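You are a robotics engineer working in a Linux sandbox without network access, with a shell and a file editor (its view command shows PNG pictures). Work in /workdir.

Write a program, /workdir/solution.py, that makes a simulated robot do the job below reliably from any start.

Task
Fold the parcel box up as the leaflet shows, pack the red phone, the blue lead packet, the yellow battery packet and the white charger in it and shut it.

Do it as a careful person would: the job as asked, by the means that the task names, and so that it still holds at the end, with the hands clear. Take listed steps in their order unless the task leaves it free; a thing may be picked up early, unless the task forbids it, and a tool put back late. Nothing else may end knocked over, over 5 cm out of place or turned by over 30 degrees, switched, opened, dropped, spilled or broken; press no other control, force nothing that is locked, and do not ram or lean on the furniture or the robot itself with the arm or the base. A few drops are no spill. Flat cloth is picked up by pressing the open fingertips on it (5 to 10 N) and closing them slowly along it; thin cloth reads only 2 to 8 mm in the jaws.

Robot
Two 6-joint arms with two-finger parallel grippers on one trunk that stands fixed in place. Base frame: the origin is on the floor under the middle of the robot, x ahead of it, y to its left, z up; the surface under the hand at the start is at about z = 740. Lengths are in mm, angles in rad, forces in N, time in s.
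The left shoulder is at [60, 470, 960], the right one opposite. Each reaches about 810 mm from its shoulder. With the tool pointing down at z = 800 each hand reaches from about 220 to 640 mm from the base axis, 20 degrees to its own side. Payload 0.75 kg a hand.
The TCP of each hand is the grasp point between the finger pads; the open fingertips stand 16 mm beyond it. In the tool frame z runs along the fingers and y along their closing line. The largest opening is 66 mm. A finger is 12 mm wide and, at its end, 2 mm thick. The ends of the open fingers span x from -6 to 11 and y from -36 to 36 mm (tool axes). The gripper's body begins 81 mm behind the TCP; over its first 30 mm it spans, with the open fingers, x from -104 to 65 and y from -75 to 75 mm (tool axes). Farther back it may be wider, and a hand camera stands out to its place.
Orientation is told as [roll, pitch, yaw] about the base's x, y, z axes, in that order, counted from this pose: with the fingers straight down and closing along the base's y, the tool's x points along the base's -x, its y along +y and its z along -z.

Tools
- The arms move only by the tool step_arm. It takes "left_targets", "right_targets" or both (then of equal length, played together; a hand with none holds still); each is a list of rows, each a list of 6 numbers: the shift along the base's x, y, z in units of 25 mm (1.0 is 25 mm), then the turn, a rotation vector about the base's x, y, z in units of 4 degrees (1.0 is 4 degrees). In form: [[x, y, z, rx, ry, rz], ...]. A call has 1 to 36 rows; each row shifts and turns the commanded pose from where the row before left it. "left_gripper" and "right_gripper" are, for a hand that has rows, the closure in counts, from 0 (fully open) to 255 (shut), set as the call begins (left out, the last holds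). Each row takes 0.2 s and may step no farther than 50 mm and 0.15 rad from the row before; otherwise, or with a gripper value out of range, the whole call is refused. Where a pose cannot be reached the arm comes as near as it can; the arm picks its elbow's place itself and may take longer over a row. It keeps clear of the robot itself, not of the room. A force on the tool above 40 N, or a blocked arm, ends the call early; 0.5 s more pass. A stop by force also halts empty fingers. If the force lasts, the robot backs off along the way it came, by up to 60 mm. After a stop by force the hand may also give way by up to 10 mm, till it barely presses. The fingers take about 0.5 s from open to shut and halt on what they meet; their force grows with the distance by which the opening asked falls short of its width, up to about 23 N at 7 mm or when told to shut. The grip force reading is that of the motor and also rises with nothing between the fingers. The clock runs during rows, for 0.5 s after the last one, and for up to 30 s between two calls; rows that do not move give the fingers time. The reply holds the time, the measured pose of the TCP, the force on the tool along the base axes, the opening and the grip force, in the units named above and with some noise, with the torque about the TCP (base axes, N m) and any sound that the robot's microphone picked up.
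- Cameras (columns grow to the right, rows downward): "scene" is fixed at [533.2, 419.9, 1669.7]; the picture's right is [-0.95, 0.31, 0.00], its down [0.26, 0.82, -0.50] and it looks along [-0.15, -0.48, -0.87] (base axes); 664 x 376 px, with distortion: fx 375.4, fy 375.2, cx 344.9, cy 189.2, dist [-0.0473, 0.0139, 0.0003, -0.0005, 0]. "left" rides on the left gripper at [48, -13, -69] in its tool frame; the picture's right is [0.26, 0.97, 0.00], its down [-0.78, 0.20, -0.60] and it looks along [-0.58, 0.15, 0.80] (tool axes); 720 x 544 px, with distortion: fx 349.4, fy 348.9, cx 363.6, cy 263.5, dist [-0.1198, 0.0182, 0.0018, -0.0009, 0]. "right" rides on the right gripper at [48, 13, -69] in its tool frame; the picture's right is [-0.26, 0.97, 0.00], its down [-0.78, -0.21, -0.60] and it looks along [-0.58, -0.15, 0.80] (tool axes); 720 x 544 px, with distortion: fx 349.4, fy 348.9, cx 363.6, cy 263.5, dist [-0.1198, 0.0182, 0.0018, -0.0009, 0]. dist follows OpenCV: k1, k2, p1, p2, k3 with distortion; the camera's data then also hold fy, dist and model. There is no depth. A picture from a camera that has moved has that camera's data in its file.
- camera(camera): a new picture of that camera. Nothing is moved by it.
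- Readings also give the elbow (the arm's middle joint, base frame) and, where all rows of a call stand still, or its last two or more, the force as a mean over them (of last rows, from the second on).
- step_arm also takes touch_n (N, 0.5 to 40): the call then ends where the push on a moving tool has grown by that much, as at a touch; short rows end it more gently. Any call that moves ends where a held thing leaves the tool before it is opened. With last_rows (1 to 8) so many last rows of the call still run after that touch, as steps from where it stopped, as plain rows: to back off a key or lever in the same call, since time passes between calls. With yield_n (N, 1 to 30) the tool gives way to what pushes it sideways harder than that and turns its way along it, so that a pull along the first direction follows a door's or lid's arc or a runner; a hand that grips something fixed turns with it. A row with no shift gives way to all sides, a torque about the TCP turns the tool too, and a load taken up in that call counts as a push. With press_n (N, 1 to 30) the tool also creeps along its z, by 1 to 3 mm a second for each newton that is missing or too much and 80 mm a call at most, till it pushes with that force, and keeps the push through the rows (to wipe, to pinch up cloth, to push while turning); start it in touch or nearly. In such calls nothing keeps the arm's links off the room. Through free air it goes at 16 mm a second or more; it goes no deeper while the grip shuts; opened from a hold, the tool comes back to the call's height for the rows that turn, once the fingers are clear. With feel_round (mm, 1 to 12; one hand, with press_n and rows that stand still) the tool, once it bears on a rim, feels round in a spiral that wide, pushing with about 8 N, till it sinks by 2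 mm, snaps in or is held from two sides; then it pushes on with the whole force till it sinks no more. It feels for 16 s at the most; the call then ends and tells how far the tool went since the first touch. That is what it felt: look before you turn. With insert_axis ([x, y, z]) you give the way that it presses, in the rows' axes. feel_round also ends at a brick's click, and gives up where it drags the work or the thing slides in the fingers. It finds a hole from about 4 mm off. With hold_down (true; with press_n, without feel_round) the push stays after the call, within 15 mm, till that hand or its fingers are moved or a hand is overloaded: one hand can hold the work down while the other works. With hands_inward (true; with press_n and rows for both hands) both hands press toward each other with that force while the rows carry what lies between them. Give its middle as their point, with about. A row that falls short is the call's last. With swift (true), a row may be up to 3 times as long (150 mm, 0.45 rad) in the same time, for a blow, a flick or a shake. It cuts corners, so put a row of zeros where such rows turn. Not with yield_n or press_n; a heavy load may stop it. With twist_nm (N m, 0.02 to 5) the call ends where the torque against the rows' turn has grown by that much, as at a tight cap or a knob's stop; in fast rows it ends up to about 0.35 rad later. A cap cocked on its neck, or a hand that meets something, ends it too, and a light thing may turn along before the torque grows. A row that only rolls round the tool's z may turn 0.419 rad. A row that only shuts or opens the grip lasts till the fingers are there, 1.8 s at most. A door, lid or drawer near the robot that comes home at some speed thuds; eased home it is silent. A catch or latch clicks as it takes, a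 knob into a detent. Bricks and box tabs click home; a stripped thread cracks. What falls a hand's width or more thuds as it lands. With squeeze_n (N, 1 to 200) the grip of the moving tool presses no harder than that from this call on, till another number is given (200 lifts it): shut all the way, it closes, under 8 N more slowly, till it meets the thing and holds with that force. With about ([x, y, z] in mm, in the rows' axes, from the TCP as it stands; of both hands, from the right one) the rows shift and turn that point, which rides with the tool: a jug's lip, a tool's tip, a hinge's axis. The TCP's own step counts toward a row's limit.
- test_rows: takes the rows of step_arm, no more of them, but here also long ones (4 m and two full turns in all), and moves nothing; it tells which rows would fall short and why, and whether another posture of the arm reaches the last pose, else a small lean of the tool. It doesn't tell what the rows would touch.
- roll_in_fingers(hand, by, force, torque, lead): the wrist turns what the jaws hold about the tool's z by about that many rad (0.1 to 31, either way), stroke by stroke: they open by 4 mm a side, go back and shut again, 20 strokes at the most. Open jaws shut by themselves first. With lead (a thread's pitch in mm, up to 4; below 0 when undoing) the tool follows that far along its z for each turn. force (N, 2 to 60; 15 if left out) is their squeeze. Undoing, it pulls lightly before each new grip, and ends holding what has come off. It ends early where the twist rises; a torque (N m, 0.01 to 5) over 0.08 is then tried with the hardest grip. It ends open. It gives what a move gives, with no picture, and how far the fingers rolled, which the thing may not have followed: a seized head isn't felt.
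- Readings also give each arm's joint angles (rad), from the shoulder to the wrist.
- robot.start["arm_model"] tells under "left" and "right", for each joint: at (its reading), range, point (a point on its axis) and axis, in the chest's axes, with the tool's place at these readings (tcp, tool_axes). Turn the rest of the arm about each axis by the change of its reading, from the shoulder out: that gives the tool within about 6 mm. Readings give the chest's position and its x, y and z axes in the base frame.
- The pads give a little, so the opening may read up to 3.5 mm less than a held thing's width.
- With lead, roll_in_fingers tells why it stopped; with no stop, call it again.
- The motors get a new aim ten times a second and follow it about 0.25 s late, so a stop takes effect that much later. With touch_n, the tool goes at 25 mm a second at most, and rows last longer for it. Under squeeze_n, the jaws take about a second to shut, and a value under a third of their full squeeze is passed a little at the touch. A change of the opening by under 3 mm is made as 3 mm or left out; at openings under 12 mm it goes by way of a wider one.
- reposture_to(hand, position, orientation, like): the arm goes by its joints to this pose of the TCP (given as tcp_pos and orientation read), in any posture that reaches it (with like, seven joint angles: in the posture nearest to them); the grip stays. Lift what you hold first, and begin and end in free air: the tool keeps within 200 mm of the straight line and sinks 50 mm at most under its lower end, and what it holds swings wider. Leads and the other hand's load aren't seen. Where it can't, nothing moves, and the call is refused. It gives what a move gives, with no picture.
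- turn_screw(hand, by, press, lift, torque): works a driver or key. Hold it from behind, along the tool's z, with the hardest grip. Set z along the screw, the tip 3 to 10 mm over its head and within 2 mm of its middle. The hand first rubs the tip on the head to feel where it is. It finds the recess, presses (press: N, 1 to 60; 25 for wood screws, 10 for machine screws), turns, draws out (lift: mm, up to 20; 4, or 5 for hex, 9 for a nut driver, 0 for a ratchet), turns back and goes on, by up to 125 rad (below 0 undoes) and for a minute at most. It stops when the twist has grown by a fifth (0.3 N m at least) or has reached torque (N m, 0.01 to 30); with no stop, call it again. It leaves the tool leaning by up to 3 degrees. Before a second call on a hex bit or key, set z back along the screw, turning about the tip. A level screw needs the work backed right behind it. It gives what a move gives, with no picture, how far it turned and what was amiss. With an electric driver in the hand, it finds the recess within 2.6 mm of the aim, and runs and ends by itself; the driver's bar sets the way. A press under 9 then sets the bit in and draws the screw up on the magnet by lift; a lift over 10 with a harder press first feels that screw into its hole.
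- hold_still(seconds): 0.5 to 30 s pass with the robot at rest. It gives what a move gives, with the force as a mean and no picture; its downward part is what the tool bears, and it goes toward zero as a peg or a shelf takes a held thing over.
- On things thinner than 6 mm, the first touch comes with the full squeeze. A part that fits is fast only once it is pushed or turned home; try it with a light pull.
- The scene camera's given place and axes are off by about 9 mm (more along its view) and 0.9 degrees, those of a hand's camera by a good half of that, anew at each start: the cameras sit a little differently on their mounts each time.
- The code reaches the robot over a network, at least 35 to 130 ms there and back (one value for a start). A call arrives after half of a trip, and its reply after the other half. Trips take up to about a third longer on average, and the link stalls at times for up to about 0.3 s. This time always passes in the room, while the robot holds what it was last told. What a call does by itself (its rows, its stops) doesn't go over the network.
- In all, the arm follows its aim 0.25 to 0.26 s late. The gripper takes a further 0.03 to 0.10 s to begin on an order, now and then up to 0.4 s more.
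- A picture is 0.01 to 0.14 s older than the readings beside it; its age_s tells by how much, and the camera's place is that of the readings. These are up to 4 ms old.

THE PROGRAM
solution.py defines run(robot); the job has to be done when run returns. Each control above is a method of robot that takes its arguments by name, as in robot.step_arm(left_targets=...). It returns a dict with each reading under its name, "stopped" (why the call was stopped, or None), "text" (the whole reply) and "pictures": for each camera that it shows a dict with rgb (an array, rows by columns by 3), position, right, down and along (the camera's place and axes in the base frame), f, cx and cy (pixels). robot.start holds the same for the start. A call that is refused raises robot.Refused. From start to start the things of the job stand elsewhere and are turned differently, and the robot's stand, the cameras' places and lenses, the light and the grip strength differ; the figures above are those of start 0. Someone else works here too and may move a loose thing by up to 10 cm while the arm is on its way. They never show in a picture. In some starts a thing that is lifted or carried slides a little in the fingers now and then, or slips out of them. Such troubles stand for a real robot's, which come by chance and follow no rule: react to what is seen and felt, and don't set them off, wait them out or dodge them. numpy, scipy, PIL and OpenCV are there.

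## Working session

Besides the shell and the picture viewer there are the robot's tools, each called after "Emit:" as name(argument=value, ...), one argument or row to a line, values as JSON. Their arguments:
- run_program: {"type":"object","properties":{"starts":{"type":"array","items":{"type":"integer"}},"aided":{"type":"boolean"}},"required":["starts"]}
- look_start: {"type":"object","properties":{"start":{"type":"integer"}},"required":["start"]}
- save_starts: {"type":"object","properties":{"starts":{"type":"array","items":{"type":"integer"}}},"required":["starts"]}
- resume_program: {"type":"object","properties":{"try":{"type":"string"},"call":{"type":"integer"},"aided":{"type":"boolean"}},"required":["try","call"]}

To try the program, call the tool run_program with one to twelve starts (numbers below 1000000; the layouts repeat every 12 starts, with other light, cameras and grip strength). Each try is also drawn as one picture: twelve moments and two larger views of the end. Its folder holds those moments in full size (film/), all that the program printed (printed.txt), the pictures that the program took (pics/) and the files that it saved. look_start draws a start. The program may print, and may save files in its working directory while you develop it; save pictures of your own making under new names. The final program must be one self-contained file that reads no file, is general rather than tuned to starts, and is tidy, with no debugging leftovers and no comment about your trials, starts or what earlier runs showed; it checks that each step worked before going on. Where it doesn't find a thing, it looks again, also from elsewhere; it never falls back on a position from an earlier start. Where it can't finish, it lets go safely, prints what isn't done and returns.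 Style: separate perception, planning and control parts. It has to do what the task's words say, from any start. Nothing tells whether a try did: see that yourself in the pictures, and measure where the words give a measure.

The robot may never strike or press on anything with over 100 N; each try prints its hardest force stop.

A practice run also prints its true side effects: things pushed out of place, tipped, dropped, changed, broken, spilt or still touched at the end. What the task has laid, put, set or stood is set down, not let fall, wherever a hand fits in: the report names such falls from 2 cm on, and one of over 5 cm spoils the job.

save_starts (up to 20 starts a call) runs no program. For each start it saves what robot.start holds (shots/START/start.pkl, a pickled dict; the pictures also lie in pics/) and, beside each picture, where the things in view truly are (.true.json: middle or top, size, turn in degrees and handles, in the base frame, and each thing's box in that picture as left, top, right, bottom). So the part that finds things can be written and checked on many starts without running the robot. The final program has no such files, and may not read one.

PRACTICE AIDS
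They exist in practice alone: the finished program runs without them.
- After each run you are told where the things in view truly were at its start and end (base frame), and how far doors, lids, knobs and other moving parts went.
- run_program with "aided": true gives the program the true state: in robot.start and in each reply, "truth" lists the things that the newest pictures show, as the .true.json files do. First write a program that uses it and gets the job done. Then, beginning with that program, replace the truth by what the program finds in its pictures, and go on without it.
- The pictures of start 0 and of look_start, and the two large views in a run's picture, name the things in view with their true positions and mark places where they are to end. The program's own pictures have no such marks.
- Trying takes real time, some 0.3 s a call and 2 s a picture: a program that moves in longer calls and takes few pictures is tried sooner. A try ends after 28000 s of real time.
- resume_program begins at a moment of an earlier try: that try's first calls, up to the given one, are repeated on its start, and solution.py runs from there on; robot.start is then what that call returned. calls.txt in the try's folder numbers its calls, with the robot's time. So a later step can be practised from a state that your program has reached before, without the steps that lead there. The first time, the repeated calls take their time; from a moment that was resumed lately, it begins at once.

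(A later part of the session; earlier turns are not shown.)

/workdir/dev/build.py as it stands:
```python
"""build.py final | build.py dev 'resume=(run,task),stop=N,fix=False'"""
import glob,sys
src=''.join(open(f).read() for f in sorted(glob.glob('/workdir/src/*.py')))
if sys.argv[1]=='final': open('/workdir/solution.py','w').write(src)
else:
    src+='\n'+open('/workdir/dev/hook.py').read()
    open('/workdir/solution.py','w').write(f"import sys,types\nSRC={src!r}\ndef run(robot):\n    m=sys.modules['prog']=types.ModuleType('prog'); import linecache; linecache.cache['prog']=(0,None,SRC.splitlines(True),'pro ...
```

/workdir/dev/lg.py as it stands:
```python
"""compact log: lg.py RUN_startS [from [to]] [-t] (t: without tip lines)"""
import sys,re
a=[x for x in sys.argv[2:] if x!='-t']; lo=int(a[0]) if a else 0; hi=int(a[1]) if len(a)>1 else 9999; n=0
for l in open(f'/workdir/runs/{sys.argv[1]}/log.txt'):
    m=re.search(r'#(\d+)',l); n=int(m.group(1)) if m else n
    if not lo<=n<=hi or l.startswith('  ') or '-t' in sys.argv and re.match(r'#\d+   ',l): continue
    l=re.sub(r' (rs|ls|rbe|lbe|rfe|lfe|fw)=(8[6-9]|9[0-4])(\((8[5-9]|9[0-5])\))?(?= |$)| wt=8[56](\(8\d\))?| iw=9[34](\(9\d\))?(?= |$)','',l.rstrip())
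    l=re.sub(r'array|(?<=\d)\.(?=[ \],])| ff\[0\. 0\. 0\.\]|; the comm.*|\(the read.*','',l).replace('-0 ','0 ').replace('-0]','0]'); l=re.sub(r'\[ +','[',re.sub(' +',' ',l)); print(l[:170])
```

```bash
cd /workdir; python dev/lg.py 081_start72 0 40 | head -30; cat dev/state.py; for d in runs/081_start*; do echo -n "${d:5} "; grep "look" $d/log.txt | tail -1 | sed 's/.*\] //' | tr ' ' '\n' | grep -E "^(rw|lw|flap|lid|bw)=" | tr '\n' ' '; echo -n " | "; sed -n '/^== 14/,$p' $d/log.txt | grep -o " [rl]w=[0-9(]*" | head -2 | tr -d '\n'; grep "^== 1[2345]\|== end" $d/log.txt | grep -o "#[0-9]*" | tr -d '#' | awk 'NR>1{printf " %d",$1-p}{p=$1}'; echo; done; for s in 74 77 81 83; do echo $s; n=$(grep -m1 "click" runs/081_start$s/log.txt | grep -o "#[0-9]*" | tr -d '#'); python dev/lg.py 081_start$s $((n-1)) $((n+3)); done
```

```text
== 0 find the box and the things #0 t0
#14 find ('red phone', True, ([635, 121, 116]), None, ([639.0, 120.0, 748.0], 115.0, 0))
#14 find ('blue lead packet', True, ([548, 208, 32]), None, ([553.0, 205.0, 750.0], 30.0, 0))
#14 find ('yellow battery packet', True, ([607, -124, 152]), None, ([612.0, -126.0, 748.0], -28.0, 0))
#14 find ('white charger', True, ([527, 49, 30]), None, ([531.0, 45.0, 752.0], -153.0, 0))
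== 1 fold up the right side #14 t66
#16 find ('red phone', True, ([635, 124, 116]), None, ([639.0, 120.0, 748.0], 115.0, 0))
#17 l [104 -422 31] e[1 1 0] F[12 7 1] w22 g0
#18 l [102 -425 21] e[-1 -1 -1] F[-11 -6 14] ff[0 0 -10] w22 g0
#21 l [130 -364 94] e[-2 2 -2] F[-10 -5 -2] w22 g0
#22 look l BAD d[-2 2 0]
#22 find ('red phone', True, ([614, 107, 90]), None, ([622.0, 104.0, 748.0], 92.0, 0))
#22 TROUBLE there is no free place for the red phone
#23 look l BAD d[-2 2 0]
#25 look l ok d[-3 4 0]
#25 TROUBLE there is no free place for the red phone
#26 look l ok d[-3 4 0]
#26 TROUBLE there is no free place for the red phone
#27 look l ok d[-3 4 0]
#27 TROUBLE there is no free place for the red phone
#28 look l ok d[-3 4 0]
#28 TROUBLE there is no free place for the red phone
#29 look l ok d[-3 4 0]
#29 TROUBLE there is no free place for the red phone
#30 look l ok d[-3 5 0]
FAILED Traceback (most recent call last):
prog.Trouble: there is no free place for the red phone

== end #30 t117
import zlib,io
class U(pickle.Unpickler):
    def find_class(s,m,n): return globals()[n] if m=='prog' else super().find_class(m,n)
def load_state(run,task):
    n,state=U(io.BytesIO(zlib.decompress(open(f'/workdir/runs/{run}/task{task}.z','rb').read()))).load()
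    b=Belief(); vars(b).update(state[1]); vars(b.table).update(state[2]); return b,Planner(b)
081_start72  | 
081_start73 lid=94(91) flap=86 rw=95(99) lw=95(98)  |  rw=96 lw=96 33 30 6 51
081_start74 bw=88 lid=94(91) flap=86 lw=97  |  rw=95 lw=98 35 40 6 51
081_start75 lid=94(91) flap=86 rw=94 lw=99  |  rw=95 lw=100 36 38 6 52
081_start76 lid=94(91) flap=85 rw=94 lw=95  |  rw=95 lw=96 34 31 6 61
081_start77 lid=94(91) flap=86 rw=95 lw=98  |  rw=95 lw=99 33 38 6 49
081_start78 bw=88 lid=94 flap=86 rw=95 lw=97(100)  |  rw=95 lw=98 38 45 6 62
081_start79 lid=94(91) flap=86 rw=95 lw=95  |  rw=96 lw=96 37 32 6 57
081_start80 lid=94(91) flap=86 rw=95 lw=95(98)  |  rw=96 lw=96 55 41 6 56
081_start81 lid=94(91) flap=86 rw=95 lw=94  |  rw=96 lw=95 36 31 6 56
081_start82 lid=94(90) flap=86 rw=95 lw=96  |  rw=95 lw=97 36 30 6 53
081_start83 lid=94(91) flap=86 rw=95 lw=95  |  rw=96 lw=96 39 40 6 60
74
#262 r [89 -81 60] e[1 -1 1] F[2 7 22] ff[0 0 -24] w0 g25
#263 ! ['heard: click, click']
#263 l [-17 -75 24] e[-2 2 0] F[-2 5 12] ff[0 0 -8] w9 g13
#264 r [89 -80 58] e[1 0 0] F[3 10 23] ff[0 0 -24] w0 g25
#265 l [-15 -81 21] e[0 -2 -2] F[-9 11 -2] w30 g0
#266 r [90 -78 58] e[2 -1 -1] F[0 -1 24] ff[0 0 -22] w0 g25
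77
#261 r [88 -78 60] e[0 2 1] F[3 6 31] ff[0 0 -24] w0 g26
#262 ! ['heard: click, click']
#262 l [-17 -78 26] e[-2 -1 3] F[7 -8 16] ff[0 0 -8] w9 g12
#263 r [88 -77 58] e[0 3 -1] F[1 4 27] ff[0 0 -24] w0 g26
#264 l [-16 -79 19] e[-1 -1 -4] F[-9 12 -5] w30 g0
#265 r [89 -75 55] e[1 1 -4] F[-2 -9 25] ff[0 0 -22] w0 g26
81
#211 r [88 -81 60] e[0 -1 1] F[3 9 27] ff[0 0 -24] w0 g22
#212 ! ['heard: click, click']
#212 l [-16 -79 22] e[0 -3 -1] F[12 -14 14] ff[0 0 -8] w9 g13
#213 r [88 -80 58] e[0 0 0] F[0 2 27] ff[0 0 -24] w0 g21
#214 l [-15 -79 19] e[0 -1 -4] F[-7 9 -4] w30 g0
#215 r [90 -78 58] e[2 -2 -1] F[1 0 25] ff[0 0 -22] w0 g21
83
#251 l [-18 -79 27] e[-3 -2 4] F[5 -6 16] ff[0 0 -8] w9 g12
#252 ! ['heard: click, click']
#252 l [-17 -79 20] e[-2 -3 -3] F[6 -6 10] ff[0 0 -8] w9 g8
#253 r [89 -79 57] e[1 1 -1] F[2 10 25] ff[0 0 -24] w0 g25
#254 l [-16 -80 20] e[-1 -2 -3] F[-11 12 -3] w30 g0
#255 r [90 -77 57] e[2 0 -2] F[0 -3 24] ff[0 0 -22] w0 g25
```

```bash
cd /workdir; ls; wc -l src/*.py; cat src/e_job.py
```

```text
dev
pics
runs
shots
solution.py
src
start0
w
   317 src/a_model.py
   728 src/b_perception.py
   617 src/c_moves.py
   458 src/c_plans.py
   466 src/d_control.py
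   211 src/e_job.py
  2797 total


# ======================================================================================
# The job
# ======================================================================================

# Postures from which the hand cameras see the whole table: hand, place of the tip, azimuth and lean.
SURVEY = (("right", (450, -100, 1000), 180, 0), ("right", (420, -400, 1050), 90, 0), ("right", (380, -260, 1050), -90, 0),
          ("left", (420, 60, 1000), -90, 5), ("left", (380, 330, 1040), -90, 0), ("left", (480, 200, 1040), 0, 0),
          ("left", (430, 150, 1040), 90, 0))


class Job:
    """Goes through the steps, checks each, and does again what hasn't worked."""

    def __init__(self, robot):
        self.rig, self.belief = Rig(robot), Belief()
        self.planner = Planner(self.belief)
        self.hands = Hands(self.rig, self.belief, self.planner)

    def overviews(self, stops, lower=0):
        for side, tip, azimuth, lean in stops:
            self.hands.travel(side, joints_for(side, Pose(tip - lower * UP, tool(azimuth, lean))), OPEN)
            yield self.rig.view(side)

    def survey(self):
        """Calibrates the cameras and finds the blank, the table and the things."""
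        views = [self.rig.view(side, self.rig.robot.start) for side in SIDES]
        for view in views:
            self.belief.fit_fingers(view)
        prior = self.belief.x.copy(), self.belief.P.copy()
        for lower in (0, 40):
            self.belief.x, self.belief.P = prior[0].copy(), prior[1].copy()
            views = views[-2:] + list(self.overviews(SURVEY, lower))
            if self.belief.find_blank(views) > 100:
                break
        else:
            raise Trouble("the flat box is nowhere to be seen")
        self.belief.map_table(views)
        for name in THINGS:
            self.belief.find(name, views)
        self.belief.map_table(views)

    def close_views(self, point):
        side = min(SIDES, key=lambda side: np.linalg.norm(self.hands.tip(side).p - point))
        for _ in itertools.chain([None], self.hands.tour(side, point, 3)):
            yield self.hands.observe(side)[0]

    def locate(self, name):
        """Looks for a thing whose place isn't known: first where it was last seen, then everywhere."""
        if name in self.belief.things or name in self.belief.packed:
            return
        point = np.r_[self.belief.last_seen.get(name, self.belief.spot)[:2], self.belief.x[HEIGHT]]
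        views = itertools.chain(self.close_views(point), self.overviews(SURVEY[::-1], 30))
        if not any(self.belief.find(name, [view]) for view in views):
            raise Trouble(f"the {name} is nowhere to be seen")

    def bring_near(self, name):
        """Pulls a thing to where a hand can take it, if need be; returns whether one can now."""
        for _ in range(3):
            pull = self.planner.pull_home if self.belief.in_box(self.belief.things[name]) else self.planner.pull
            plan = not self.planner.grasps(name) and pull(name)
            if not plan:
                break
            self.hands.pull(name, *plan)
            self.belief.forget(name)
            self.locate(name)
        return bool(self.planner.grasps(name))

    def out_of_reach(self, name):
        """The trouble with a thing that no hand can take. Its place is forgotten, so that it is looked for anew."""
        self.belief.forget(name)
        return Trouble(f"no hand can take the {name}")

    def move_aside(self, name, spots, handiness=4):
        """Takes a thing to a place that is clear of the box at all these spots."""
        if not self.bring_near(name):
            raise self.out_of_reach(name)
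        grasp, spot = self.planner.free_spot(name, spots, handiness)
        self.hands.take(name, grasp)
        self.hands.lay(name, grasp, spot)

    def arrange(self, steps):
        """Brings the box to where the first step, and as many after it as can be, is within reach; returns its script."""
        drags = 0
        for _ in range(12):
            goal, script, blocked = self.planner.work_spot(steps, drags)
            if script and not blocked:
                return script
            spots = [self.belief.spot]
            if goal is not None:
                holds, way, crossed = self.planner.drag(goal)
                blocked, spots = blocked | crossed, [*way, goal]
            for side in SIDES:
                self.hands.withdraw(side)
            if blocked:
                self.move_aside(next(name for k, name in enumerate(THINGS) if blocked >> k & 1), spots)
            else:
                self.hands.drag(holds, way)
                drags += 1
        raise Trouble("the box can't be brought within reach")

    def recover(self, trouble, hinges=()):
        """Lets go after a mishap and finds out how things stand; returns whether these hinges could be made out."""
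        print(f"Trying again: {trouble}.")
        self.let_go()
        self.belief.loosen(SPOT, (6, 6, 3))
        self.belief.suppose({name: (LOWEST[name], self.belief.angle(name), 124) for name in hinges})
        for side, names in [("left", ())] + [(side, hinges) for side in SIDES if hinges]:
            with contextlib.suppress(Trouble):
                self.hands.look(side, names)
        for name in THINGS:
            with contextlib.suppress(Trouble):
                self.locate(name)
        guesses = {name: self.belief.unsure.pop(name).angle for name in hinges if name in self.belief.unsure}
        for name, angle in guesses.items():
            self.belief.expect(name, angle, 8)
        self.hands.angles.update(guesses)
        return not guesses

    def ready(self, steps):
        """Arranges all for the first of these steps, in spite of mishaps; returns its script."""
        for _ in range(6):
            try:
                return self.arrange(steps)
            except Trouble as trouble:
                self.recover(trouble)
        return self.arrange(steps)

    def fold(self, steps):
        """Does the first of these steps."""
        step, self.rig.effort = steps[0], 1.0
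        for attempt in range(7):
            script = self.ready(steps)
            try:
                self.hands.perform(script(self.hands.angles))
            except Trouble as trouble:
                if not (self.recover(trouble, list(step.least)) and step.angles_tell):
                    continue
            if all(self.belief.angle(name) >= least - min(3 * attempt, 6) for name, least in step.least.items()):
                return
        raise Trouble(f"could not {step.name}")

    def pack_next(self, patient):
        """Packs the first thing that can be taken; one that only a slanting hand reaches is first laid nearer.

        A thing that has fallen into the box comes first: as long as patience lasts, it is taken up and set down anew."""
        for name in THINGS:
            self.locate(name)
        things = self.belief.things
        waiting = sorted((name for name in THINGS if name in things), key=lambda name: not self.belief.in_box(things[name]))
        if self.belief.in_box(things[waiting[0]]) and not (patient and self.bring_near(waiting[0])):
            print(f"The {waiting[0]} has fallen into the box and can't be taken up again; it stays as it lies.")
            return self.belief.count_as_packed(waiting[0])
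        name = next((name for name in waiting if self.bring_near(name)), None)
        if name is None:
            raise self.out_of_reach(waiting[0])
        if all(grasp.lean > 15 for grasp in self.planner.grasps(name)):
            self.move_aside(name, [self.belief.spot], 30)
        steps = [self.planner.stow_step(other) for other in sorted(waiting, key=name.__ne__)]
        if not steps[0].options:
            raise self.out_of_reach(name)
        self.hands.perform(self.arrange([step for step in steps if step.options])(self.hands.angles))
        self.belief.last_seen[name] = self.belief.spot
        self.locate(name)
        if self.belief.in_box(things[name]):
            self.belief.count_as_packed(name)

    def pack(self):
        self.let_go()
        for attempt in range(20):
            try:
                self.pack_next(attempt < 14)
            except Trouble as trouble:
                self.recover(trouble)
            if len(self.belief.packed) == len(THINGS):
                return
        raise Trouble("could not pack the " + " and the ".join(name for name in THINGS if name not in self.belief.packed))

    def let_go(self):
        """Empties the hands and backs them away; one that is in the other's way gets a second turn."""
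        for side in SIDES * 2:
            with contextlib.suppress(Stopped):
                self.hands.release(side)

    def tasks(self):
        """All that has to be done, in order, as (name, function)."""
        yield "find the box and the things", self.survey
        for k, step in enumerate(FOLDING):
            yield step.name, lambda k=k: self.fold(FOLDING[k:])
        yield "pack the things", self.pack
        for k, step in enumerate(CLOSING):
            yield step.name, lambda k=k: self.fold(CLOSING[k:])


def run(robot):
    job = Job(robot)
    tasks = list(job.tasks())
    try:
        while tasks:
            tasks[0][1]()
            del tasks[0]
        print("The box is packed and shut.")
    except (Trouble, robot.Refused) as trouble:
        print(f"Giving up: {trouble}. Not done: {'; '.join(name for name, _ in tasks)}.")
    try:
        job.let_go()
        for side in SIDES:
            job.hands.park(side)
    except (Trouble, robot.Refused) as trouble:
        print(f"The hands stay where they are: {trouble}.")
```

```bash
cd /workdir; cat src/c_plans.py
```

```text
# ======================================================================================
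# Planning: where the box has to lie for a fold, which hands do it, and how they get there
# ======================================================================================

WORLD = Pose(np.zeros(3), np.eye(3))
FOREARM = block((-25, -25, 0), (25, 25, 300), 25)
PLACES = np.array(list(itertools.product(range(260, 561, 12), range(-280, 221, 15))), float)
EASE, CONTENT = 22.0, 8.0
DRAG_POINTS = (("base", 0, 0), ("base", 60, 0), ("base", -60, 0), ("lid", 0, 170), ("lid", 60, 250), ("lid", -60, 250),
               *((name, x, y) for name, y in (("inner wall", -170), ("front wall", -110), ("back wall", 115)) for x in (-60, 60)),
               *((side_name(sx), sx * 130, 0) for sx in (1, -1)))
# The leans and spins with which a hand that presses on a thing stays clear of the table.
PULL_SLANTS = (*itertools.product((15, 25, 35), (0, 180)), (45, 0), (55, 0))

# A stage of a hand's work; a joined one has to be reached from the one before without the wrist swinging round.
Posture = namedtuple("Posture", "side aim width joined", defaults=(False,))
# Passes are both hands' aims at the moments when they work close together.
Rehearsal = namedtuple("Rehearsal", "script postures passes shapes gap angles")


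def gap(first, second):
    """About the least distance between two lists of (solid, pose) bodies; below zero where they overlap."""
    least = np.inf
    for bodies, others in ((first, second), (second, first)):
        points = np.concatenate([place(pose, solid.probes) for solid, pose in bodies])
        least = min(least, *(solid.distance((points - pose.p) @ pose.R).min() for solid, pose in others))
    return least


def corners_of(bodies):
    return np.concatenate([place(pose, solid.corners) for solid, pose in bodies])


def box_shape(angles, frame=WORLD):
    return [(PANELS[name].solid, pose) for name, pose in panel_poses(angles, frame).items()]


def thinned(points, spacing):
    return points[np.unique((points / spacing).round(), axis=0, return_index=True)[1]]


def panel_grid(solid):
    low, high = solid.corners.min(0), solid.corners.max(0)
    axes = [np.linspace(low[k], high[k], int((high[k] - low[k]) / 34) + 2) for k in (0, 1)]
    points = np.array(list(itertools.product(*axes, [SKIN])))
    return np.concatenate([points[solid.distance(points) < 0.1], solid.corners[solid.corners[:, 2] > 0]])


PANEL_GRIDS = {name: panel_grid(part.solid) for name, part in PANELS.items()}
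HAND_POINTS = thinned(np.concatenate([solid.probes for solid in HAND_BODY]), 28)


def box_points(angles):
    return np.concatenate([place(pose, PANEL_GRIDS[name]) for name, pose in panel_poses(angles).items()])


def unfolded(script, angles):
    """A script's actions with each hold spelt out."""
    for action in script:
        if isinstance(action, Hold):
            yield from landing(angles, action)
        else:
            yield action


def rehearse(script, angles):
    """Runs through a script in the mind: the hands' postures, the box's shapes, and how near the hands come."""
    angles, postures, passes, now, least = dict(angles), [], [], {}, np.inf
    widths, joined, shapes = dict.fromkeys(SIDES, OPEN), dict.fromkeys(SIDES, False), [box_points(angles)]
    for action in unfolded(script(angles), angles):
        if isinstance(action, Expect):
            angles.update({name: span[1] for name, span in action.ranges.items()})
            shapes.append(box_points(angles))
        elif isinstance(action, Leave):
            now.pop(action.side, None)
        elif not isinstance(action, (Look, Take)):
            side = action.side
            joined[side] &= not isinstance(action, Approach)
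            if getattr(action, "grip", None) is not None and not getattr(action, "squeeze", None):
                widths[side] = action.grip
            for aim in action.aims if isinstance(action, Move) else [action.aim]:
                now[side] = aim, hand_bodies(aim, widths[side])
                if not any(other == side and np.abs(aim.p - old.p).max() < 12 and np.abs(aim.R - old.R).max() < 0.15
                           and (old.force[2] < -5) == (aim.force[2] < -5) for other, old, *_ in postures):
                    postures.append(Posture(side, aim, widths[side], joined[side]))
                    joined[side] = True
                    apart = gap(*(bodies for _, bodies in now.values())) if len(now) == 2 else np.inf
                    least = min(least, apart)
                    if apart < 80:
                        passes.append({one: now[one][0] for one in SIDES})
    return Rehearsal(script, postures, passes, thinned(np.concatenate(shapes), 15), least, angles)


def joint_ease(q):
    """How far, as a length at the hand, the joints are from their limits and from a stretched arm."""
    stretch = 606 * (1 - np.cos((q[..., 2] - 0.196) / 2)) - 7
    limits = 150 * (np.minimum(q - JOINT_LOW - [0, 0, 0, 0, 0.1, 0], JOINT_HIGH - q).min(-1) - 0.04)
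    return np.nan_to_num(np.minimum(stretch, limits), nan=-99)


class Planner:
    """Judges work at many spots at once. Ease is the least room left anywhere, in mm: work needs more than zero."""

    def __init__(self, belief):
        self.belief, self.table = belief, belief.table

    def frames(self, spots):
        return on_table(spots, self.belief.x[HEIGHT])

    def room(self, points, margin=4):
        """The least distance of each set of points from the robot's deck and from what stands round the table."""
        deck = np.maximum(points[..., 0] - DECK.corners[:, 0].max(), np.abs(points[..., 2] - 801) - 32)
        return np.minimum(deck - 4, self.table.clearance(points) - margin).min(-1)

    def thing_map(self, without=None):
        """For each cell of the table, as bits, the things that lie on it or close by, outside the box."""
        bits = np.zeros(self.table.SHAPE, np.uint8)
        for name, body in zip(self.belief.things, self.belief.thing_bodies()):
            if name != without and not self.belief.in_box(self.belief.things[name]):
                bits[grow(self.table.under([body]), 2)] |= 1 << list(THINGS).index(name)
        return bits

    def things_met(self, bits, points):
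        low = points[..., 2] < self.belief.x[HEIGHT] + 36
        return np.bitwise_or.reduce(self.table.at(bits, points) * low, -1)

    def judge_hand(self, side, aim, width, frames, bits):
        tips = compose(frames, aim)
        q = joints_for(side, tips, self.belief.calibration(side))
        ease = joint_ease(q)
        met, fit = np.zeros(len(ease), np.uint8), ease > -20
        points = place(Pose(frames.p[fit], frames.R[fit]), corners_of(hand_bodies(aim, width)))
        ease[fit], met[fit] = np.minimum(ease[fit], self.room(points)), self.things_met(bits, points)
        if aim.force[2] < -5:
            ease = np.minimum(ease, self.table.at(self.table.inset, tips.p) - 15)
        return ease, met, q

    def judge_box(self, shape, frames, bits):
        points = place(frames, shape)
        support = self.table.at(self.table.inset, place(frames, PANELS["base"].solid.corners)).min(-1) + 45
        return np.minimum(self.room(points, 12), support), self.things_met(bits, points)

    def judge(self, postures, shape, spots, bits):
        """The ease at each spot, and the things in the way there."""
        ease, met = np.full(len(spots), EASE), np.zeros(len(spots), np.uint8)
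        last = {side: np.zeros((len(spots), 6)) for side in SIDES}
        for side, aim, width, joined in postures:
            live = ease > -20
            part, more, q = self.judge_hand(side, aim, width, self.frames(spots[live]), bits)
            part[joined & (np.abs(q - last[side][live]).max(1) > np.pi)] = -99
            ease[live], met[live], last[side][live] = np.minimum(ease[live], part), met[live] | more, q
        if shape is not None:
            live = ease > -20
            part, more = self.judge_box(shape, self.frames(spots[live]), bits)
            ease[live], met[live] = np.minimum(ease[live], part), met[live] | more
        return ease, met

    def forearm_ease(self, aims, frames):
        """The ease that the hands have from each other's forearm by the readings, which the robot keeps them apart by."""
        chains = {side: arm_chain(side, joints_for(side, compose(frames, aim), self.belief.calibration(side)))
                  for side, aim in aims.items()}
        gaps = []
        for side, (_, places, _) in chains.items():
            arm, offsets = (places[2] - places[4])[:, None], place(chains[OTHER[side]][0], HAND_POINTS) - places[4][:, None]
            share = np.clip((offsets * arm).sum(-1, keepdims=True) / (arm ** 2).sum(-1, keepdims=True), 0, 1)
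            gaps.append(np.linalg.norm(offsets - share * arm, axis=-1).min(-1))
        return np.interp(np.nan_to_num(np.min(gaps, 0)), (0, 48, 54, 59, 68), (-50, -3, 3, 9, EASE))

    def judge_option(self, option, spots, bits):
        ease, met = self.judge(option.postures, option.shapes, spots, bits)
        for aims in option.passes:
            live = ease > -8
            ease[live] = np.minimum(ease[live], self.forearm_ease(aims, self.frames(spots[live])))
        return ease, met

    def judge_options(self, rehearsals, spots, bits):
        """For each spot the best of a step's options: its number, its ease and the things in its way."""
        ease, met = map(np.array, zip(*(self.judge_option(option, spots, bits) for option in rehearsals)))
        cramp = np.array([[0.3 * max(18 - option.gap, 0) + 0.2 * k] for k, option in enumerate(rehearsals)])
        best = (ease - cramp - 6.0 * np.bitwise_count(met)).argmax(0)
        return best, ease[best, np.arange(len(spots))], met[best, np.arange(len(spots))]

    def rehearse_step(self, step, angles):
        rehearsals = [rehearse(script, angles) for script in step.options]
        widest = max(option.gap for option in rehearsals)
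        return [option for option in rehearsals if option.gap > min(6, widest - 3)]

    def best_spot(self, steps, rehearsals, yaws, bits):
        """The merit, the ease and the things in the way of the spot that suits the most steps, and that spot."""
        spots, here = np.array([(*xy, angle) for angle in yaws for xy in PLACES]), self.belief.spot
        least, blocked = np.full(len(spots), EASE), np.zeros(len(spots), np.uint8)
        for count, step in enumerate(steps):
            if count:
                rehearsals = self.rehearse_step(step, rehearsals[0].angles)
            _, ease, more = self.judge_options(rehearsals, spots, bits)
            ease = np.minimum(ease, least)
            if count and ease.max() < min(CONTENT + 4, least.max() - 1):
                break
            keep = ease > min(CONTENT, ease.max() - 1)
            spots, least, blocked = spots[keep], ease[keep], (blocked | more)[keep]
        merit = least - 3.0 * np.bitwise_count(blocked) - 0.015 * np.hypot(*(spots - here)[:, :2].T)
        best = (merit - 0.1 * np.abs(spots[:, 2] - 180)).argmax()
        return merit[best], least[best], blocked[best], spots[best]

    def work_spot(self, steps, drags):
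        """Where the box is to lie for the first step, and for as many after it as can be.

        Returns that spot or, where the box can stay, the script to use; and the things that are in the way.
        The box is kept with its lid toward the robot's right, and is turned no more than it has to be.
        The more drags there have been for this step, the less is asked of the spot."""
        may_turn = drags < 4
        here, bits = self.belief.spot, self.thing_map()
        rehearsals = self.rehearse_step(steps[0], self.belief.angles())
        (option,), (present,), (met,) = self.judge_options(rehearsals, here[None], bits)
        stay = None, rehearsals[option].script, met
        square = abs(wrap(here[2] - 180)) < 9 or self.belief.packed or not may_turn
        if present >= max(CONTENT - 4 * drags, -3) and square and not met:
            return stay
        results = []
        for yaws in [[here[2] % 360]] * bool(square) + [(175, 180, 185), range(140, 221, 10)] * may_turn:
            results.append(self.best_spot(steps, rehearsals, yaws, bits))
            if results[-1][1] > (2 if self.belief.packed else 5):
                break
        merit, least, blocked, spot = max(results, key=lambda result: result[1])
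        if present > 0 and (square or least < 5) and min(present, CONTENT + 4) - 3.0 * np.bitwise_count(met) > merit - 3:
            return stay
        if least < -3:
            raise Trouble(f"there is no place on the table at which the hands can {steps[0].name}")
        return spot, None, blocked

    def drag_holds(self, side, point, width, ways, bits):
        """The holds at a point that can drag the box: for each, along each way, its ease so far and the things met."""
        angles, frames, force = self.belief.angles(), self.frames(ways.reshape(-1, 3)), 12 + len(self.belief.packed) / 2
        holds = [Hold(side, *point, azimuth, lean, spin, width, force) for azimuth in range(0, 360, 45)
                 for lean, spin in ((0, 0), (15, 0), (15, 180), (30, 0), (30, 180))]
        lifted = {name: angles[name] for name in flattened(holds[0])}
        pressed = {**angles, **dict.fromkeys(lifted, 0.0)}
        if place(panel_poses(pressed)[point[0]], [(*point[1:], 0)])[0, 2] > 2 or sum(lifted.values()) > 85:
            return
        standing = [body for body in box_shape(pressed) if corners_of([body])[:, 2].max() > 12]
        standing += [(THING_SOLIDS[name], on_table(spot, CARD)) for name, spot in self.belief.packed.items()]
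        room, touched = self.judge_box(box_points(pressed), frames, bits)
        room, touched = room - min(room[0] - 4, 0), touched & ~touched[0]
        for hold in holds:
            aim = hold_aim(hold, {}, 0, hold.force)
            ease, met, q = self.judge_hand(side, aim, width, frames, bits)
            ease[np.abs(q[:, 5] - q[0, 5]) > np.pi] = -99
            if ease[0] > 1 and not (standing and min(gap(hand_bodies(raised(aim, rise), width), standing) for rise in (0, 40)) < 6):
                first = self.judge_hand(side, raised(hold_aim(hold, lifted, 8), 55), width, self.frames(ways[0, :1]), bits)[0]
                yield (hold, np.minimum.accumulate(np.minimum(np.minimum(ease, first), room).reshape(ways.shape[:2]), 1),
                       (met | touched).reshape(ways.shape[:2]))

    def drag(self, goal):
        """How to drag the box toward the goal: the holds, the spots on the way, and the things in it.

        One hand can only shift the box; it takes two, well apart, to turn it."""
        start, bits, angles = self.belief.spot, self.thing_map(), self.belief.angles()
        change = np.r_[(goal - start)[:2], wrap(goal[2] - start[2])]
        share = np.linspace(0, 1, int(np.abs(change * [1, 1, 4]).max() / 12) + 3)[:, None]
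        ways = start + change * (share + np.array([0, 1, -1])[:, None, None] * share * (1 - share) * [1, 1, -1])
        turning = abs(change[2]) > 1

        def rate(team):
            holds, ease, met = zip(*team)
            ease, met = np.min(ease, 0), np.bitwise_or.reduce(met)
            cost = sum(hold.lean / 15 + sum(angles[name] for name in flattened(hold)) / 5 for hold in holds)
            if len(holds) == 2:
                cost += max(260 - np.hypot(holds[0].x - holds[1].x, holds[0].y - holds[1].y), 0) ** 2 / 1000
            else:
                cost += np.hypot(holds[0].x, holds[0].y) / (25 if self.belief.packed else 100)
            results = [(-np.inf,)]
            for k, count in enumerate((ease > 1).sum(1)):
                blocked = np.bitwise_or.reduce(met[k, :count])
                merit = 60 * count / len(share) + min(ease[k, count - 1], 15) - 8.0 * np.bitwise_count(blocked)
                if count > 2:
                    results.append((merit - bool(k) - cost, holds, ways[k, :count], blocked))
            return max(results, key=lambda result: result[0])

        def apart(holds, spot):
            aims = [carried(self.frames(spot), hold_aim(hold, {})) for hold in holds]
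            return gap(*(self.arm_bodies(hold.side, joints_for(hold.side, aim), OPEN) for hold, aim in zip(holds, aims))) > 35

        left, right = ([one for point in DRAG_POINTS for one in sorted(
            self.drag_holds(side, point, 12 if turning else OPEN, ways, bits), key=lambda one: rate([one])[0])[-2:]] for side in SIDES)
        teams = itertools.product(left, right) if turning else zip(left + right)
        for merit, *plan in sorted(map(rate, teams), key=lambda result: -result[0]):
            if merit > -np.inf and (not turning or all(apart(plan[0], spot) for spot in plan[1][[0, -1]])):
                return plan
        if turning and np.hypot(*change[:2]) > 25:
            return self.drag(np.r_[goal[:2], start[2]])
        raise Trouble("no hand can drag the box")

    def grasps(self, name):
        """The ways to take a thing where it lies, the best first. The fingers open as wide as there is room for."""
        spots, bits, found = np.array([self.belief.things[name]]), self.thing_map(), []
        frame, others = self.frames(spots[0]), self.belief.other_bodies(name) + self.belief.box_bodies()[1:]
        for grasp in itertools.starmap(Grasp, itertools.product(SIDES, (90, -90), (0, 8, 15, 22, 30), (0, 180))):
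            aims = [grasp_aim(name, grasp), grasp_aim(name, grasp, CARRY), hover_aim(name, grasp_aim(name, grasp))]
            ease = self.judge([Posture(grasp.side, aim, OPEN) for aim in aims], None, spots, bits)[0][0]
            for grasp in (grasp._replace(play=play) for play in (18, 12, 8) if ease > 0):
                hands = [hand_bodies(carried(frame, aim), grasp_opening(name, grasp)) for aim in (aims[0], backed(aims[0], 34), aims[2])]
                room = gap(sum(hands, []), others)
                if room > 1 or grasp.play == 8 and room > -5:
                    found.append((min(ease, room + 6, 12) - grasp.lean / 30 + grasp.play / 5, grasp))
                    break
        return [grasp for _, grasp in sorted(found, reverse=True)]

    def take_ease(self, name, spots, bits, leans):
        """The ease of the best way to take a thing with one of these leans, at each spot."""
        return np.max([self.judge([Posture(grasp.side, grasp_aim(name, grasp, rise), OPEN) for rise in (0, CARRY)], None, spots, bits)[0]
                       for grasp in itertools.starmap(Grasp, itertools.product(SIDES, (90, -90), leans, (0, 180)))], 0)

    def pull(self, name):
        """How to slide a thing under the fingertips to where it can be taken: a grasp on its top, and its way.

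        It keeps away from the box and from the other things if it can, and always stays on the table."""
        here, bits = self.belief.things[name], self.thing_map(name)
        room = signed_distance(~((bits > 0) | grow(self.table.under(self.belief.box_bodies()), 2))) * self.table.CELL
        moves = np.array([(*along(length, heading), spin) for length in (20, 40, 65, 95, 130)
                          for heading in range(0, 360, 15) for spin in (0, 30, -30)])
        ways = here + moves[:, None] * np.linspace(0, 1, 11)[:, None]
        points = place(self.frames(ways), THING_SOLIDS[name].probes)
        free, inset = (self.table.at(grid, points).min(-1) for grid in (room, self.table.inset))
        handy = self.take_ease(name, ways[:, -1], bits, (0, 15, 30))
        fit = (handy > 0) & (free[:, 1:].min(-1) > -16) & (free[:, -1] > -11) & (inset.min(-1) >= np.minimum(inset[:, 0] - 5, -8))
        worth, best = np.minimum(handy, 2 * free[:, 1:].min(-1)) - np.abs(moves) @ (0.02, 0.02, 0.08), (-np.inf,)
        for side, azimuth, slant in itertools.product(SIDES, range(0, 360, 20), PULL_SLANTS):
            grasp = Grasp(side, azimuth, *slant)
            pressing, hovering = (Posture(side, aim, PULL_OPENING) for aim in (pull_aim(name, grasp), hover_aim(name, pull_aim(name, grasp))))
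            if fit.any() and self.judge([pressing, hovering], None, here[None], bits)[0][0] > 0:
                ease = self.judge([pressing], None, ways.reshape(-1, 3), bits)[0].reshape(ways.shape[:2]).min(1)
                merit = np.where(fit & (ease > 0), worth + np.minimum(ease - 8, 0) - (grasp.lean / 30) ** 3, -np.inf)
                if merit.max() > best[0]:
                    best = merit.max(), grasp, ways[merit.argmax()]
        return best[1:]

    def pull_home(self, name):
        """How to slide a thing that has fallen into the box to its berth, where there is room for the fingers."""
        here, bits, walls, best = self.belief.things[name], self.thing_map(), self.belief.box_bodies()[1:], (0,)
        berth = compose(self.belief.frame, berth_frame(name)).p
        way = here + np.r_[berth[:2] - here[:2], wrap(2 * (self.belief.spot[2] - here[2])) / 2] * np.linspace(0, 1, 11)[:, None]
        for side, azimuth, slant in itertools.product(SIDES, range(0, 360, 30), ((0, 0), *PULL_SLANTS[:4])):
            grasp = Grasp(side, azimuth, *slant)
            aims = pull_aim(name, grasp), hover_aim(name, pull_aim(name, grasp))
            ease = self.judge([Posture(side, aim, PULL_OPENING) for aim in aims], None, way, bits)[0].min()
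            for aim, spot in itertools.product(aims, way[::5]):
                if ease > best[0]:
                    ease = min(ease, gap(hand_bodies(carried(self.frames(spot), aim), PULL_OPENING), walls) + 2)
            if ease > best[0]:
                best = ease, grasp, way
        return best[1:]

    def stow_step(self, name):
        """The step that packs a thing: each way to take it, with each way round that leaves the hand room in the box."""
        takes, rooms, box = {}, {}, box_shape(self.belief.angles())[1:]
        for grasp in self.grasps(name):
            takes.setdefault(grasp._replace(azimuth=0), grasp)
        for take, azimuth in itertools.product(takes.values(), (90, -90)):
            aims = [carried(berth_frame(name), grasp_aim(name, take._replace(azimuth=azimuth), rise)) for rise in (0, 40, CARRY)]
            rooms[take, azimuth] = min(gap(hand_bodies(aim, THINGS[name].size[0] + 4), box) for aim in aims)
        least = np.clip(max(rooms.values(), default=0) - 1, -9, -3)
        return Step(f"pack the {name}", {}, [variants(stow, [name], [take], [azimuth])[0]
                                             for (take, azimuth), room in rooms.items() if room > least])

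    def free_spot(self, name, box_spots, handiness):
        """A grasp, and a place for the thing that is clear of the others and of the box at all its spots.

        Handiness is what it is worth, as ease, that an upright hand can take the thing from there."""
        bits = self.thing_map(name)
        taken = shrink(bits > 0, 2)
        for spot in box_spots:
            taken |= self.table.under(box_shape(self.belief.angles(), self.frames(spot)))
            taken |= self.table.under(box_shape({name: self.belief.angle(name) * (name not in ("back wall", "lid"))
                                                 for name in HINGES}, self.frames(spot)))
        room = np.minimum(ndimage.distance_transform_edt(~taken) * self.table.CELL - 14, self.table.inset - 8)
        here = self.belief.things[name]
        spots = np.array(list(itertools.product(range(240, 700, 20), range(-500, 501, 20), range(0, 360, 30))), float)
        spots = spots[self.table.at(room, spots) > THINGS[name].size[0] / 2]
        free = self.table.at(room, place(self.frames(spots), THING_SOLIDS[name].probes)).min(-1)
        spots, free, best = spots[free > 0], free[free > 0], (-np.inf,)
        if len(spots):
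            cost = 0.02 * np.hypot(*(spots - here)[:, :2].T) + 0.01 * np.abs(wrap(spots[:, 2] - here[2]))
            cost += handiness * (self.take_ease(name, spots, bits, (0, 15)) < 8)
            for grasp in self.grasps(name)[:6]:
                postures = [Posture(grasp.side, grasp_aim(name, grasp, rise), OPEN) for rise in (0, 110)]
                ease = self.judge(postures, None, spots, bits)[0]
                merit = np.where(ease > 0, np.minimum(ease, free - 10) - cost, -np.inf)
                if merit.max() > best[0] + 2:
                    best = merit.max(), grasp, spots[merit.argmax()]
        if len(best) == 1:
            raise Trouble(f"there is no free place for the {name}")
        return best[1:]

    def arm_bodies(self, side, q, width):
        tip, places, _ = arm_chain(side, q, self.belief.calibration(side))
        z = (places[4] - places[2]) / np.linalg.norm(places[4] - places[2])
        x = np.cross(UP, z) / np.linalg.norm(np.cross(UP, z))
        return hand_bodies(tip, width) + [(FOREARM, Pose(places[2], np.c_[x, np.cross(z, x), z]))]

    def clearances(self, side, q, width, other, load=None):
        """How clear an arm is of the other one, of the box and the things, of the table and of the room."""
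        bodies = self.arm_bodies(side, q, width)
        if load:
            bodies.append((load[0], compose(bodies[-2][1], load[1])))
        points = np.concatenate([place(pose, solid.probes) for solid, pose in bodies])
        return np.array([gap(bodies, other), gap(bodies, self.belief.box_bodies() + self.belief.thing_bodies()),
                         points[:, 2].min() - self.belief.x[HEIGHT], self.room(points)])

    def route(self, side, start, goal, width, other, load=None):
        """Joint postures that lead from start to goal through free air; load is a held (solid, pose in the tip frame)."""
        calibration = self.belief.calibration(side)

        def aside(q, height, pulls=(0, 0.08, 0.16)):
            tip = tip_pose(side, q, calibration)
            home = np.r_[(SHOULDER[side] - tip.p)[:2], 0]
            moved = [joints_for(side, Pose(tip.p + height * UP + pull * home, tip.R), calibration) for pull in pulls]
            return next(([q] for q in moved if joint_ease(q) > -5), [])

        def clear(q):
            return self.clearances(side, q, width, other, load)

        ends = np.minimum(clear(start), clear(goal))
        wanted, needed = np.minimum(ends - 2, (28, 18, 25, 10)), np.minimum(ends - (3, 10, 10, 10), (12, 4, 8, -2))
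        near = [(50,), (120,), (190,), (25, (0.25, 0.15))]
        ways = [[], *([*aside(start, *a), *aside(goal, *a)] for a in near),
                *([*aside(start, *a), PARK, *aside(goal, *b)] for a, b in itertools.product([*near, (20,)], repeat=2))]
        best = 0, None
        for way in ways:
            postures, least = [], np.full(4, np.inf)
            for a, b in itertools.pairwise([start, *way, goal]):
                tips = tip_pose(side, a), tip_pose(side, b)
                count = int(max(np.abs(b - a).max() / 0.1, np.linalg.norm(tips[1].p - tips[0].p) / 26,
                                np.linalg.norm(turn_vector(tips[1].R @ tips[0].R.T)) / 0.095)) + 1
                postures += [a + (b - a) * (k + 1) / count for k in range(count)]
            for q in postures[:-1]:
                least = np.minimum(least, clear(q))
                if (least - needed).min() < best[0] and (least < wanted).any():
                    break
            if (least >= wanted).all():
                return postures
            best = max(best, ((least - needed).min(), postures), key=lambda result: result[0])
        if best[1] is None:
            raise Trouble(f"the {side} hand finds no free way")
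        return best[1]

    def viewpoints(self, side, target, width, other):
        """Postures from which a hand's camera sees the target between its fingers."""
        for azimuth, lean, height in itertools.product(range(0, 360, 45), (0, 20), (170, 240)):
            R = tool(azimuth, lean)
            q = joints_for(side, Pose(target - R @ (-25 - 0.25 * height, 0, height), R), self.belief.calibration(side))
            if joint_ease(q) > 3 and self.clearances(side, q, width, other).min() > 25:
                yield q


# A posture, the same for both arms, that is high and close to the arm's own shoulder.
PARK = np.array([0.3, -0.55, 1.85, 0.0, 1.45, 0.0])
```

```bash
cd /workdir; python dev/build.py final; cat dev/state.py; cat dev/mc.py; sed -n 1,80p runs/081_start72/log.txt | cut -c1-220
```

```text
import zlib,io
class U(pickle.Unpickler):
    def find_class(s,m,n): return globals()[n] if m=='prog' else super().find_class(m,n)
def load_state(run,task):
    n,state=U(io.BytesIO(zlib.decompress(open(f'/workdir/runs/{run}/task{task}.z','rb').read()))).load()
    b=Belief(); vars(b).update(state[1]); vars(b.table).update(state[2]); return b,Planner(b)
"""dry runs with things moved at random: python dev/mc.py seed layout..."""
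import sys
args=sys.argv[1:]; src=open('/workdir/dev/dry2.py').read().split("if __name__")[0]; exec(src)
scene0=scene
seed=int(args[0])
for k,s in enumerate(args[1:]):
    if ':' in s: s,k=s.split(':'); k=int(k)
    rng=np.random.default_rng(seed*1000+k)
    b=scene0(int(s))
    for n in b.things: b.things[n]=b.things[n]+rng.normal(0,2,3)
    b.x[SPOT]+=rng.normal(0,[2,2,.5])
    for _ in range(200):
        n=list(b.things)[rng.integers(4)]; old=b.things[n]
        d=np.r_[along(rng.uniform(30,100),rng.uniform(0,360)),rng.uniform(-25,25)]
        b.things[n]=old+d; bodies=dict(zip(b.things,b.thing_bodies()))
        if gap([bodies[n]],[v for m,v in bodies.items() if m!=n]+b.box_bodies())>6 and b.table.at(b.table.inset,place(bodies[n][1],bodies[n][0].corners)).min()>5: break
        b.things[n]=old
    print('seed',seed,k,'moved',n,d.round())
    state=pickle.dumps((b.x,b.P,b.things,vars(b.table)))
    def scene(s):
        b=Belief(); b.x,b.P,b.things,t=pickle.loads(state); vars(b.table).update(t); return b
    job=dry(int(s))
== 0 find the box and the things #0 t0
#14 find ('red phone', True, array([635., 121., 116.]), None, ([639.0, 120.0, 748.0], 115.0, 0))
#14 find ('blue lead packet', True, array([548., 208.,  32.]), None, ([553.0, 205.0, 750.0], 30.0, 0))
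#14 find ('yellow battery packet', True, array([ 607., -124.,  152.]), None, ([612.0, -126.0, 748.0], -28.0, 0))
#14 find ('white charger', True, array([527.,  49.,  30.]), None, ([531.0, 45.0, 752.0], -153.0, 0))
== 1 fold up the right side #14 t66
#16 find ('red phone', True, array([635., 124., 116.]), None, ([639.0, 120.0, 748.0], 115.0, 0))
#17   l [ 104. -422.   31.] e[ 1.  1. -0.] F[12.  7.  1.] ff[0. 0. 0.] w22 g0
#18   l [ 102. -425.   21.] e[-1. -1. -1.] F[-11.  -6.  14.] ff[  0.   0. -10.] w22 g0
#21   l [ 130. -364.   94.] e[-2.  2. -2.] F[-10.  -5.  -2.] ff[0. 0. 0.] w22 g0
#22 look l BAD d[-2.  2. -0.] 
#22 find ('red phone', True, array([614., 107.,  90.]), None, ([622.0, 104.0, 748.0], 92.0, 0))
#22 TROUBLE there is no free place for the red phone
#23 look l BAD d[-2.  2. -0.] 
#25 look l ok d[-3.  4.  0.] 
#25 TROUBLE there is no free place for the red phone
#26 look l ok d[-3.  4.  0.] 
#26 TROUBLE there is no free place for the red phone
#27 look l ok d[-3.  4.  0.] 
#27 TROUBLE there is no free place for the red phone
#28 look l ok d[-3.  4.  0.] 
#28 TROUBLE there is no free place for the red phone
#29 look l ok d[-3.  4.  0.] 
#29 TROUBLE there is no free place for the red phone
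#30 look l ok d[-3.  5. -0.] 
FAILED Traceback (most recent call last):
  File "prog", line 2879, in dev_run
    f()
    ~^^
  File "prog", line 2776, in <lambda>
    yield step.name, lambda k=k: self.fold(FOLDING[k:])
                                 ~~~~~~~~~^^^^^^^^^^^^^
  File "prog", line 2720, in fold
    script = self.ready(steps)
  File "prog", line 2714, in ready
    return self.arrange(steps)
           ~~~~~~~~~~~~^^^^^^^
  File "prog", line 2683, in arrange
    self.move_aside(next(name for k, name in enumerate(THINGS) if blocked >> k & 1), spots)
    ~~~~~~~~~~~~~~~^^^^^^^^^^^^^^^^^^^^^^^^^^^^^^^^^^^^^^^^^^^^^^^^^^^^^^^^^^^^^^^^^^^^^^^^
  File "prog", line 2665, in move_aside
    grasp, spot = self.planner.free_spot(name, spots, handiness)
                  ~~~~~~~~~~~~~~~~~~~~~~^^^^^^^^^^^^^^^^^^^^^^^^
  File "prog", line 2055, in free_spot
    raise Trouble(f"there is no free place for the {name}")
prog.Trouble: there is no free place for the red phone

== end #30 t117
```

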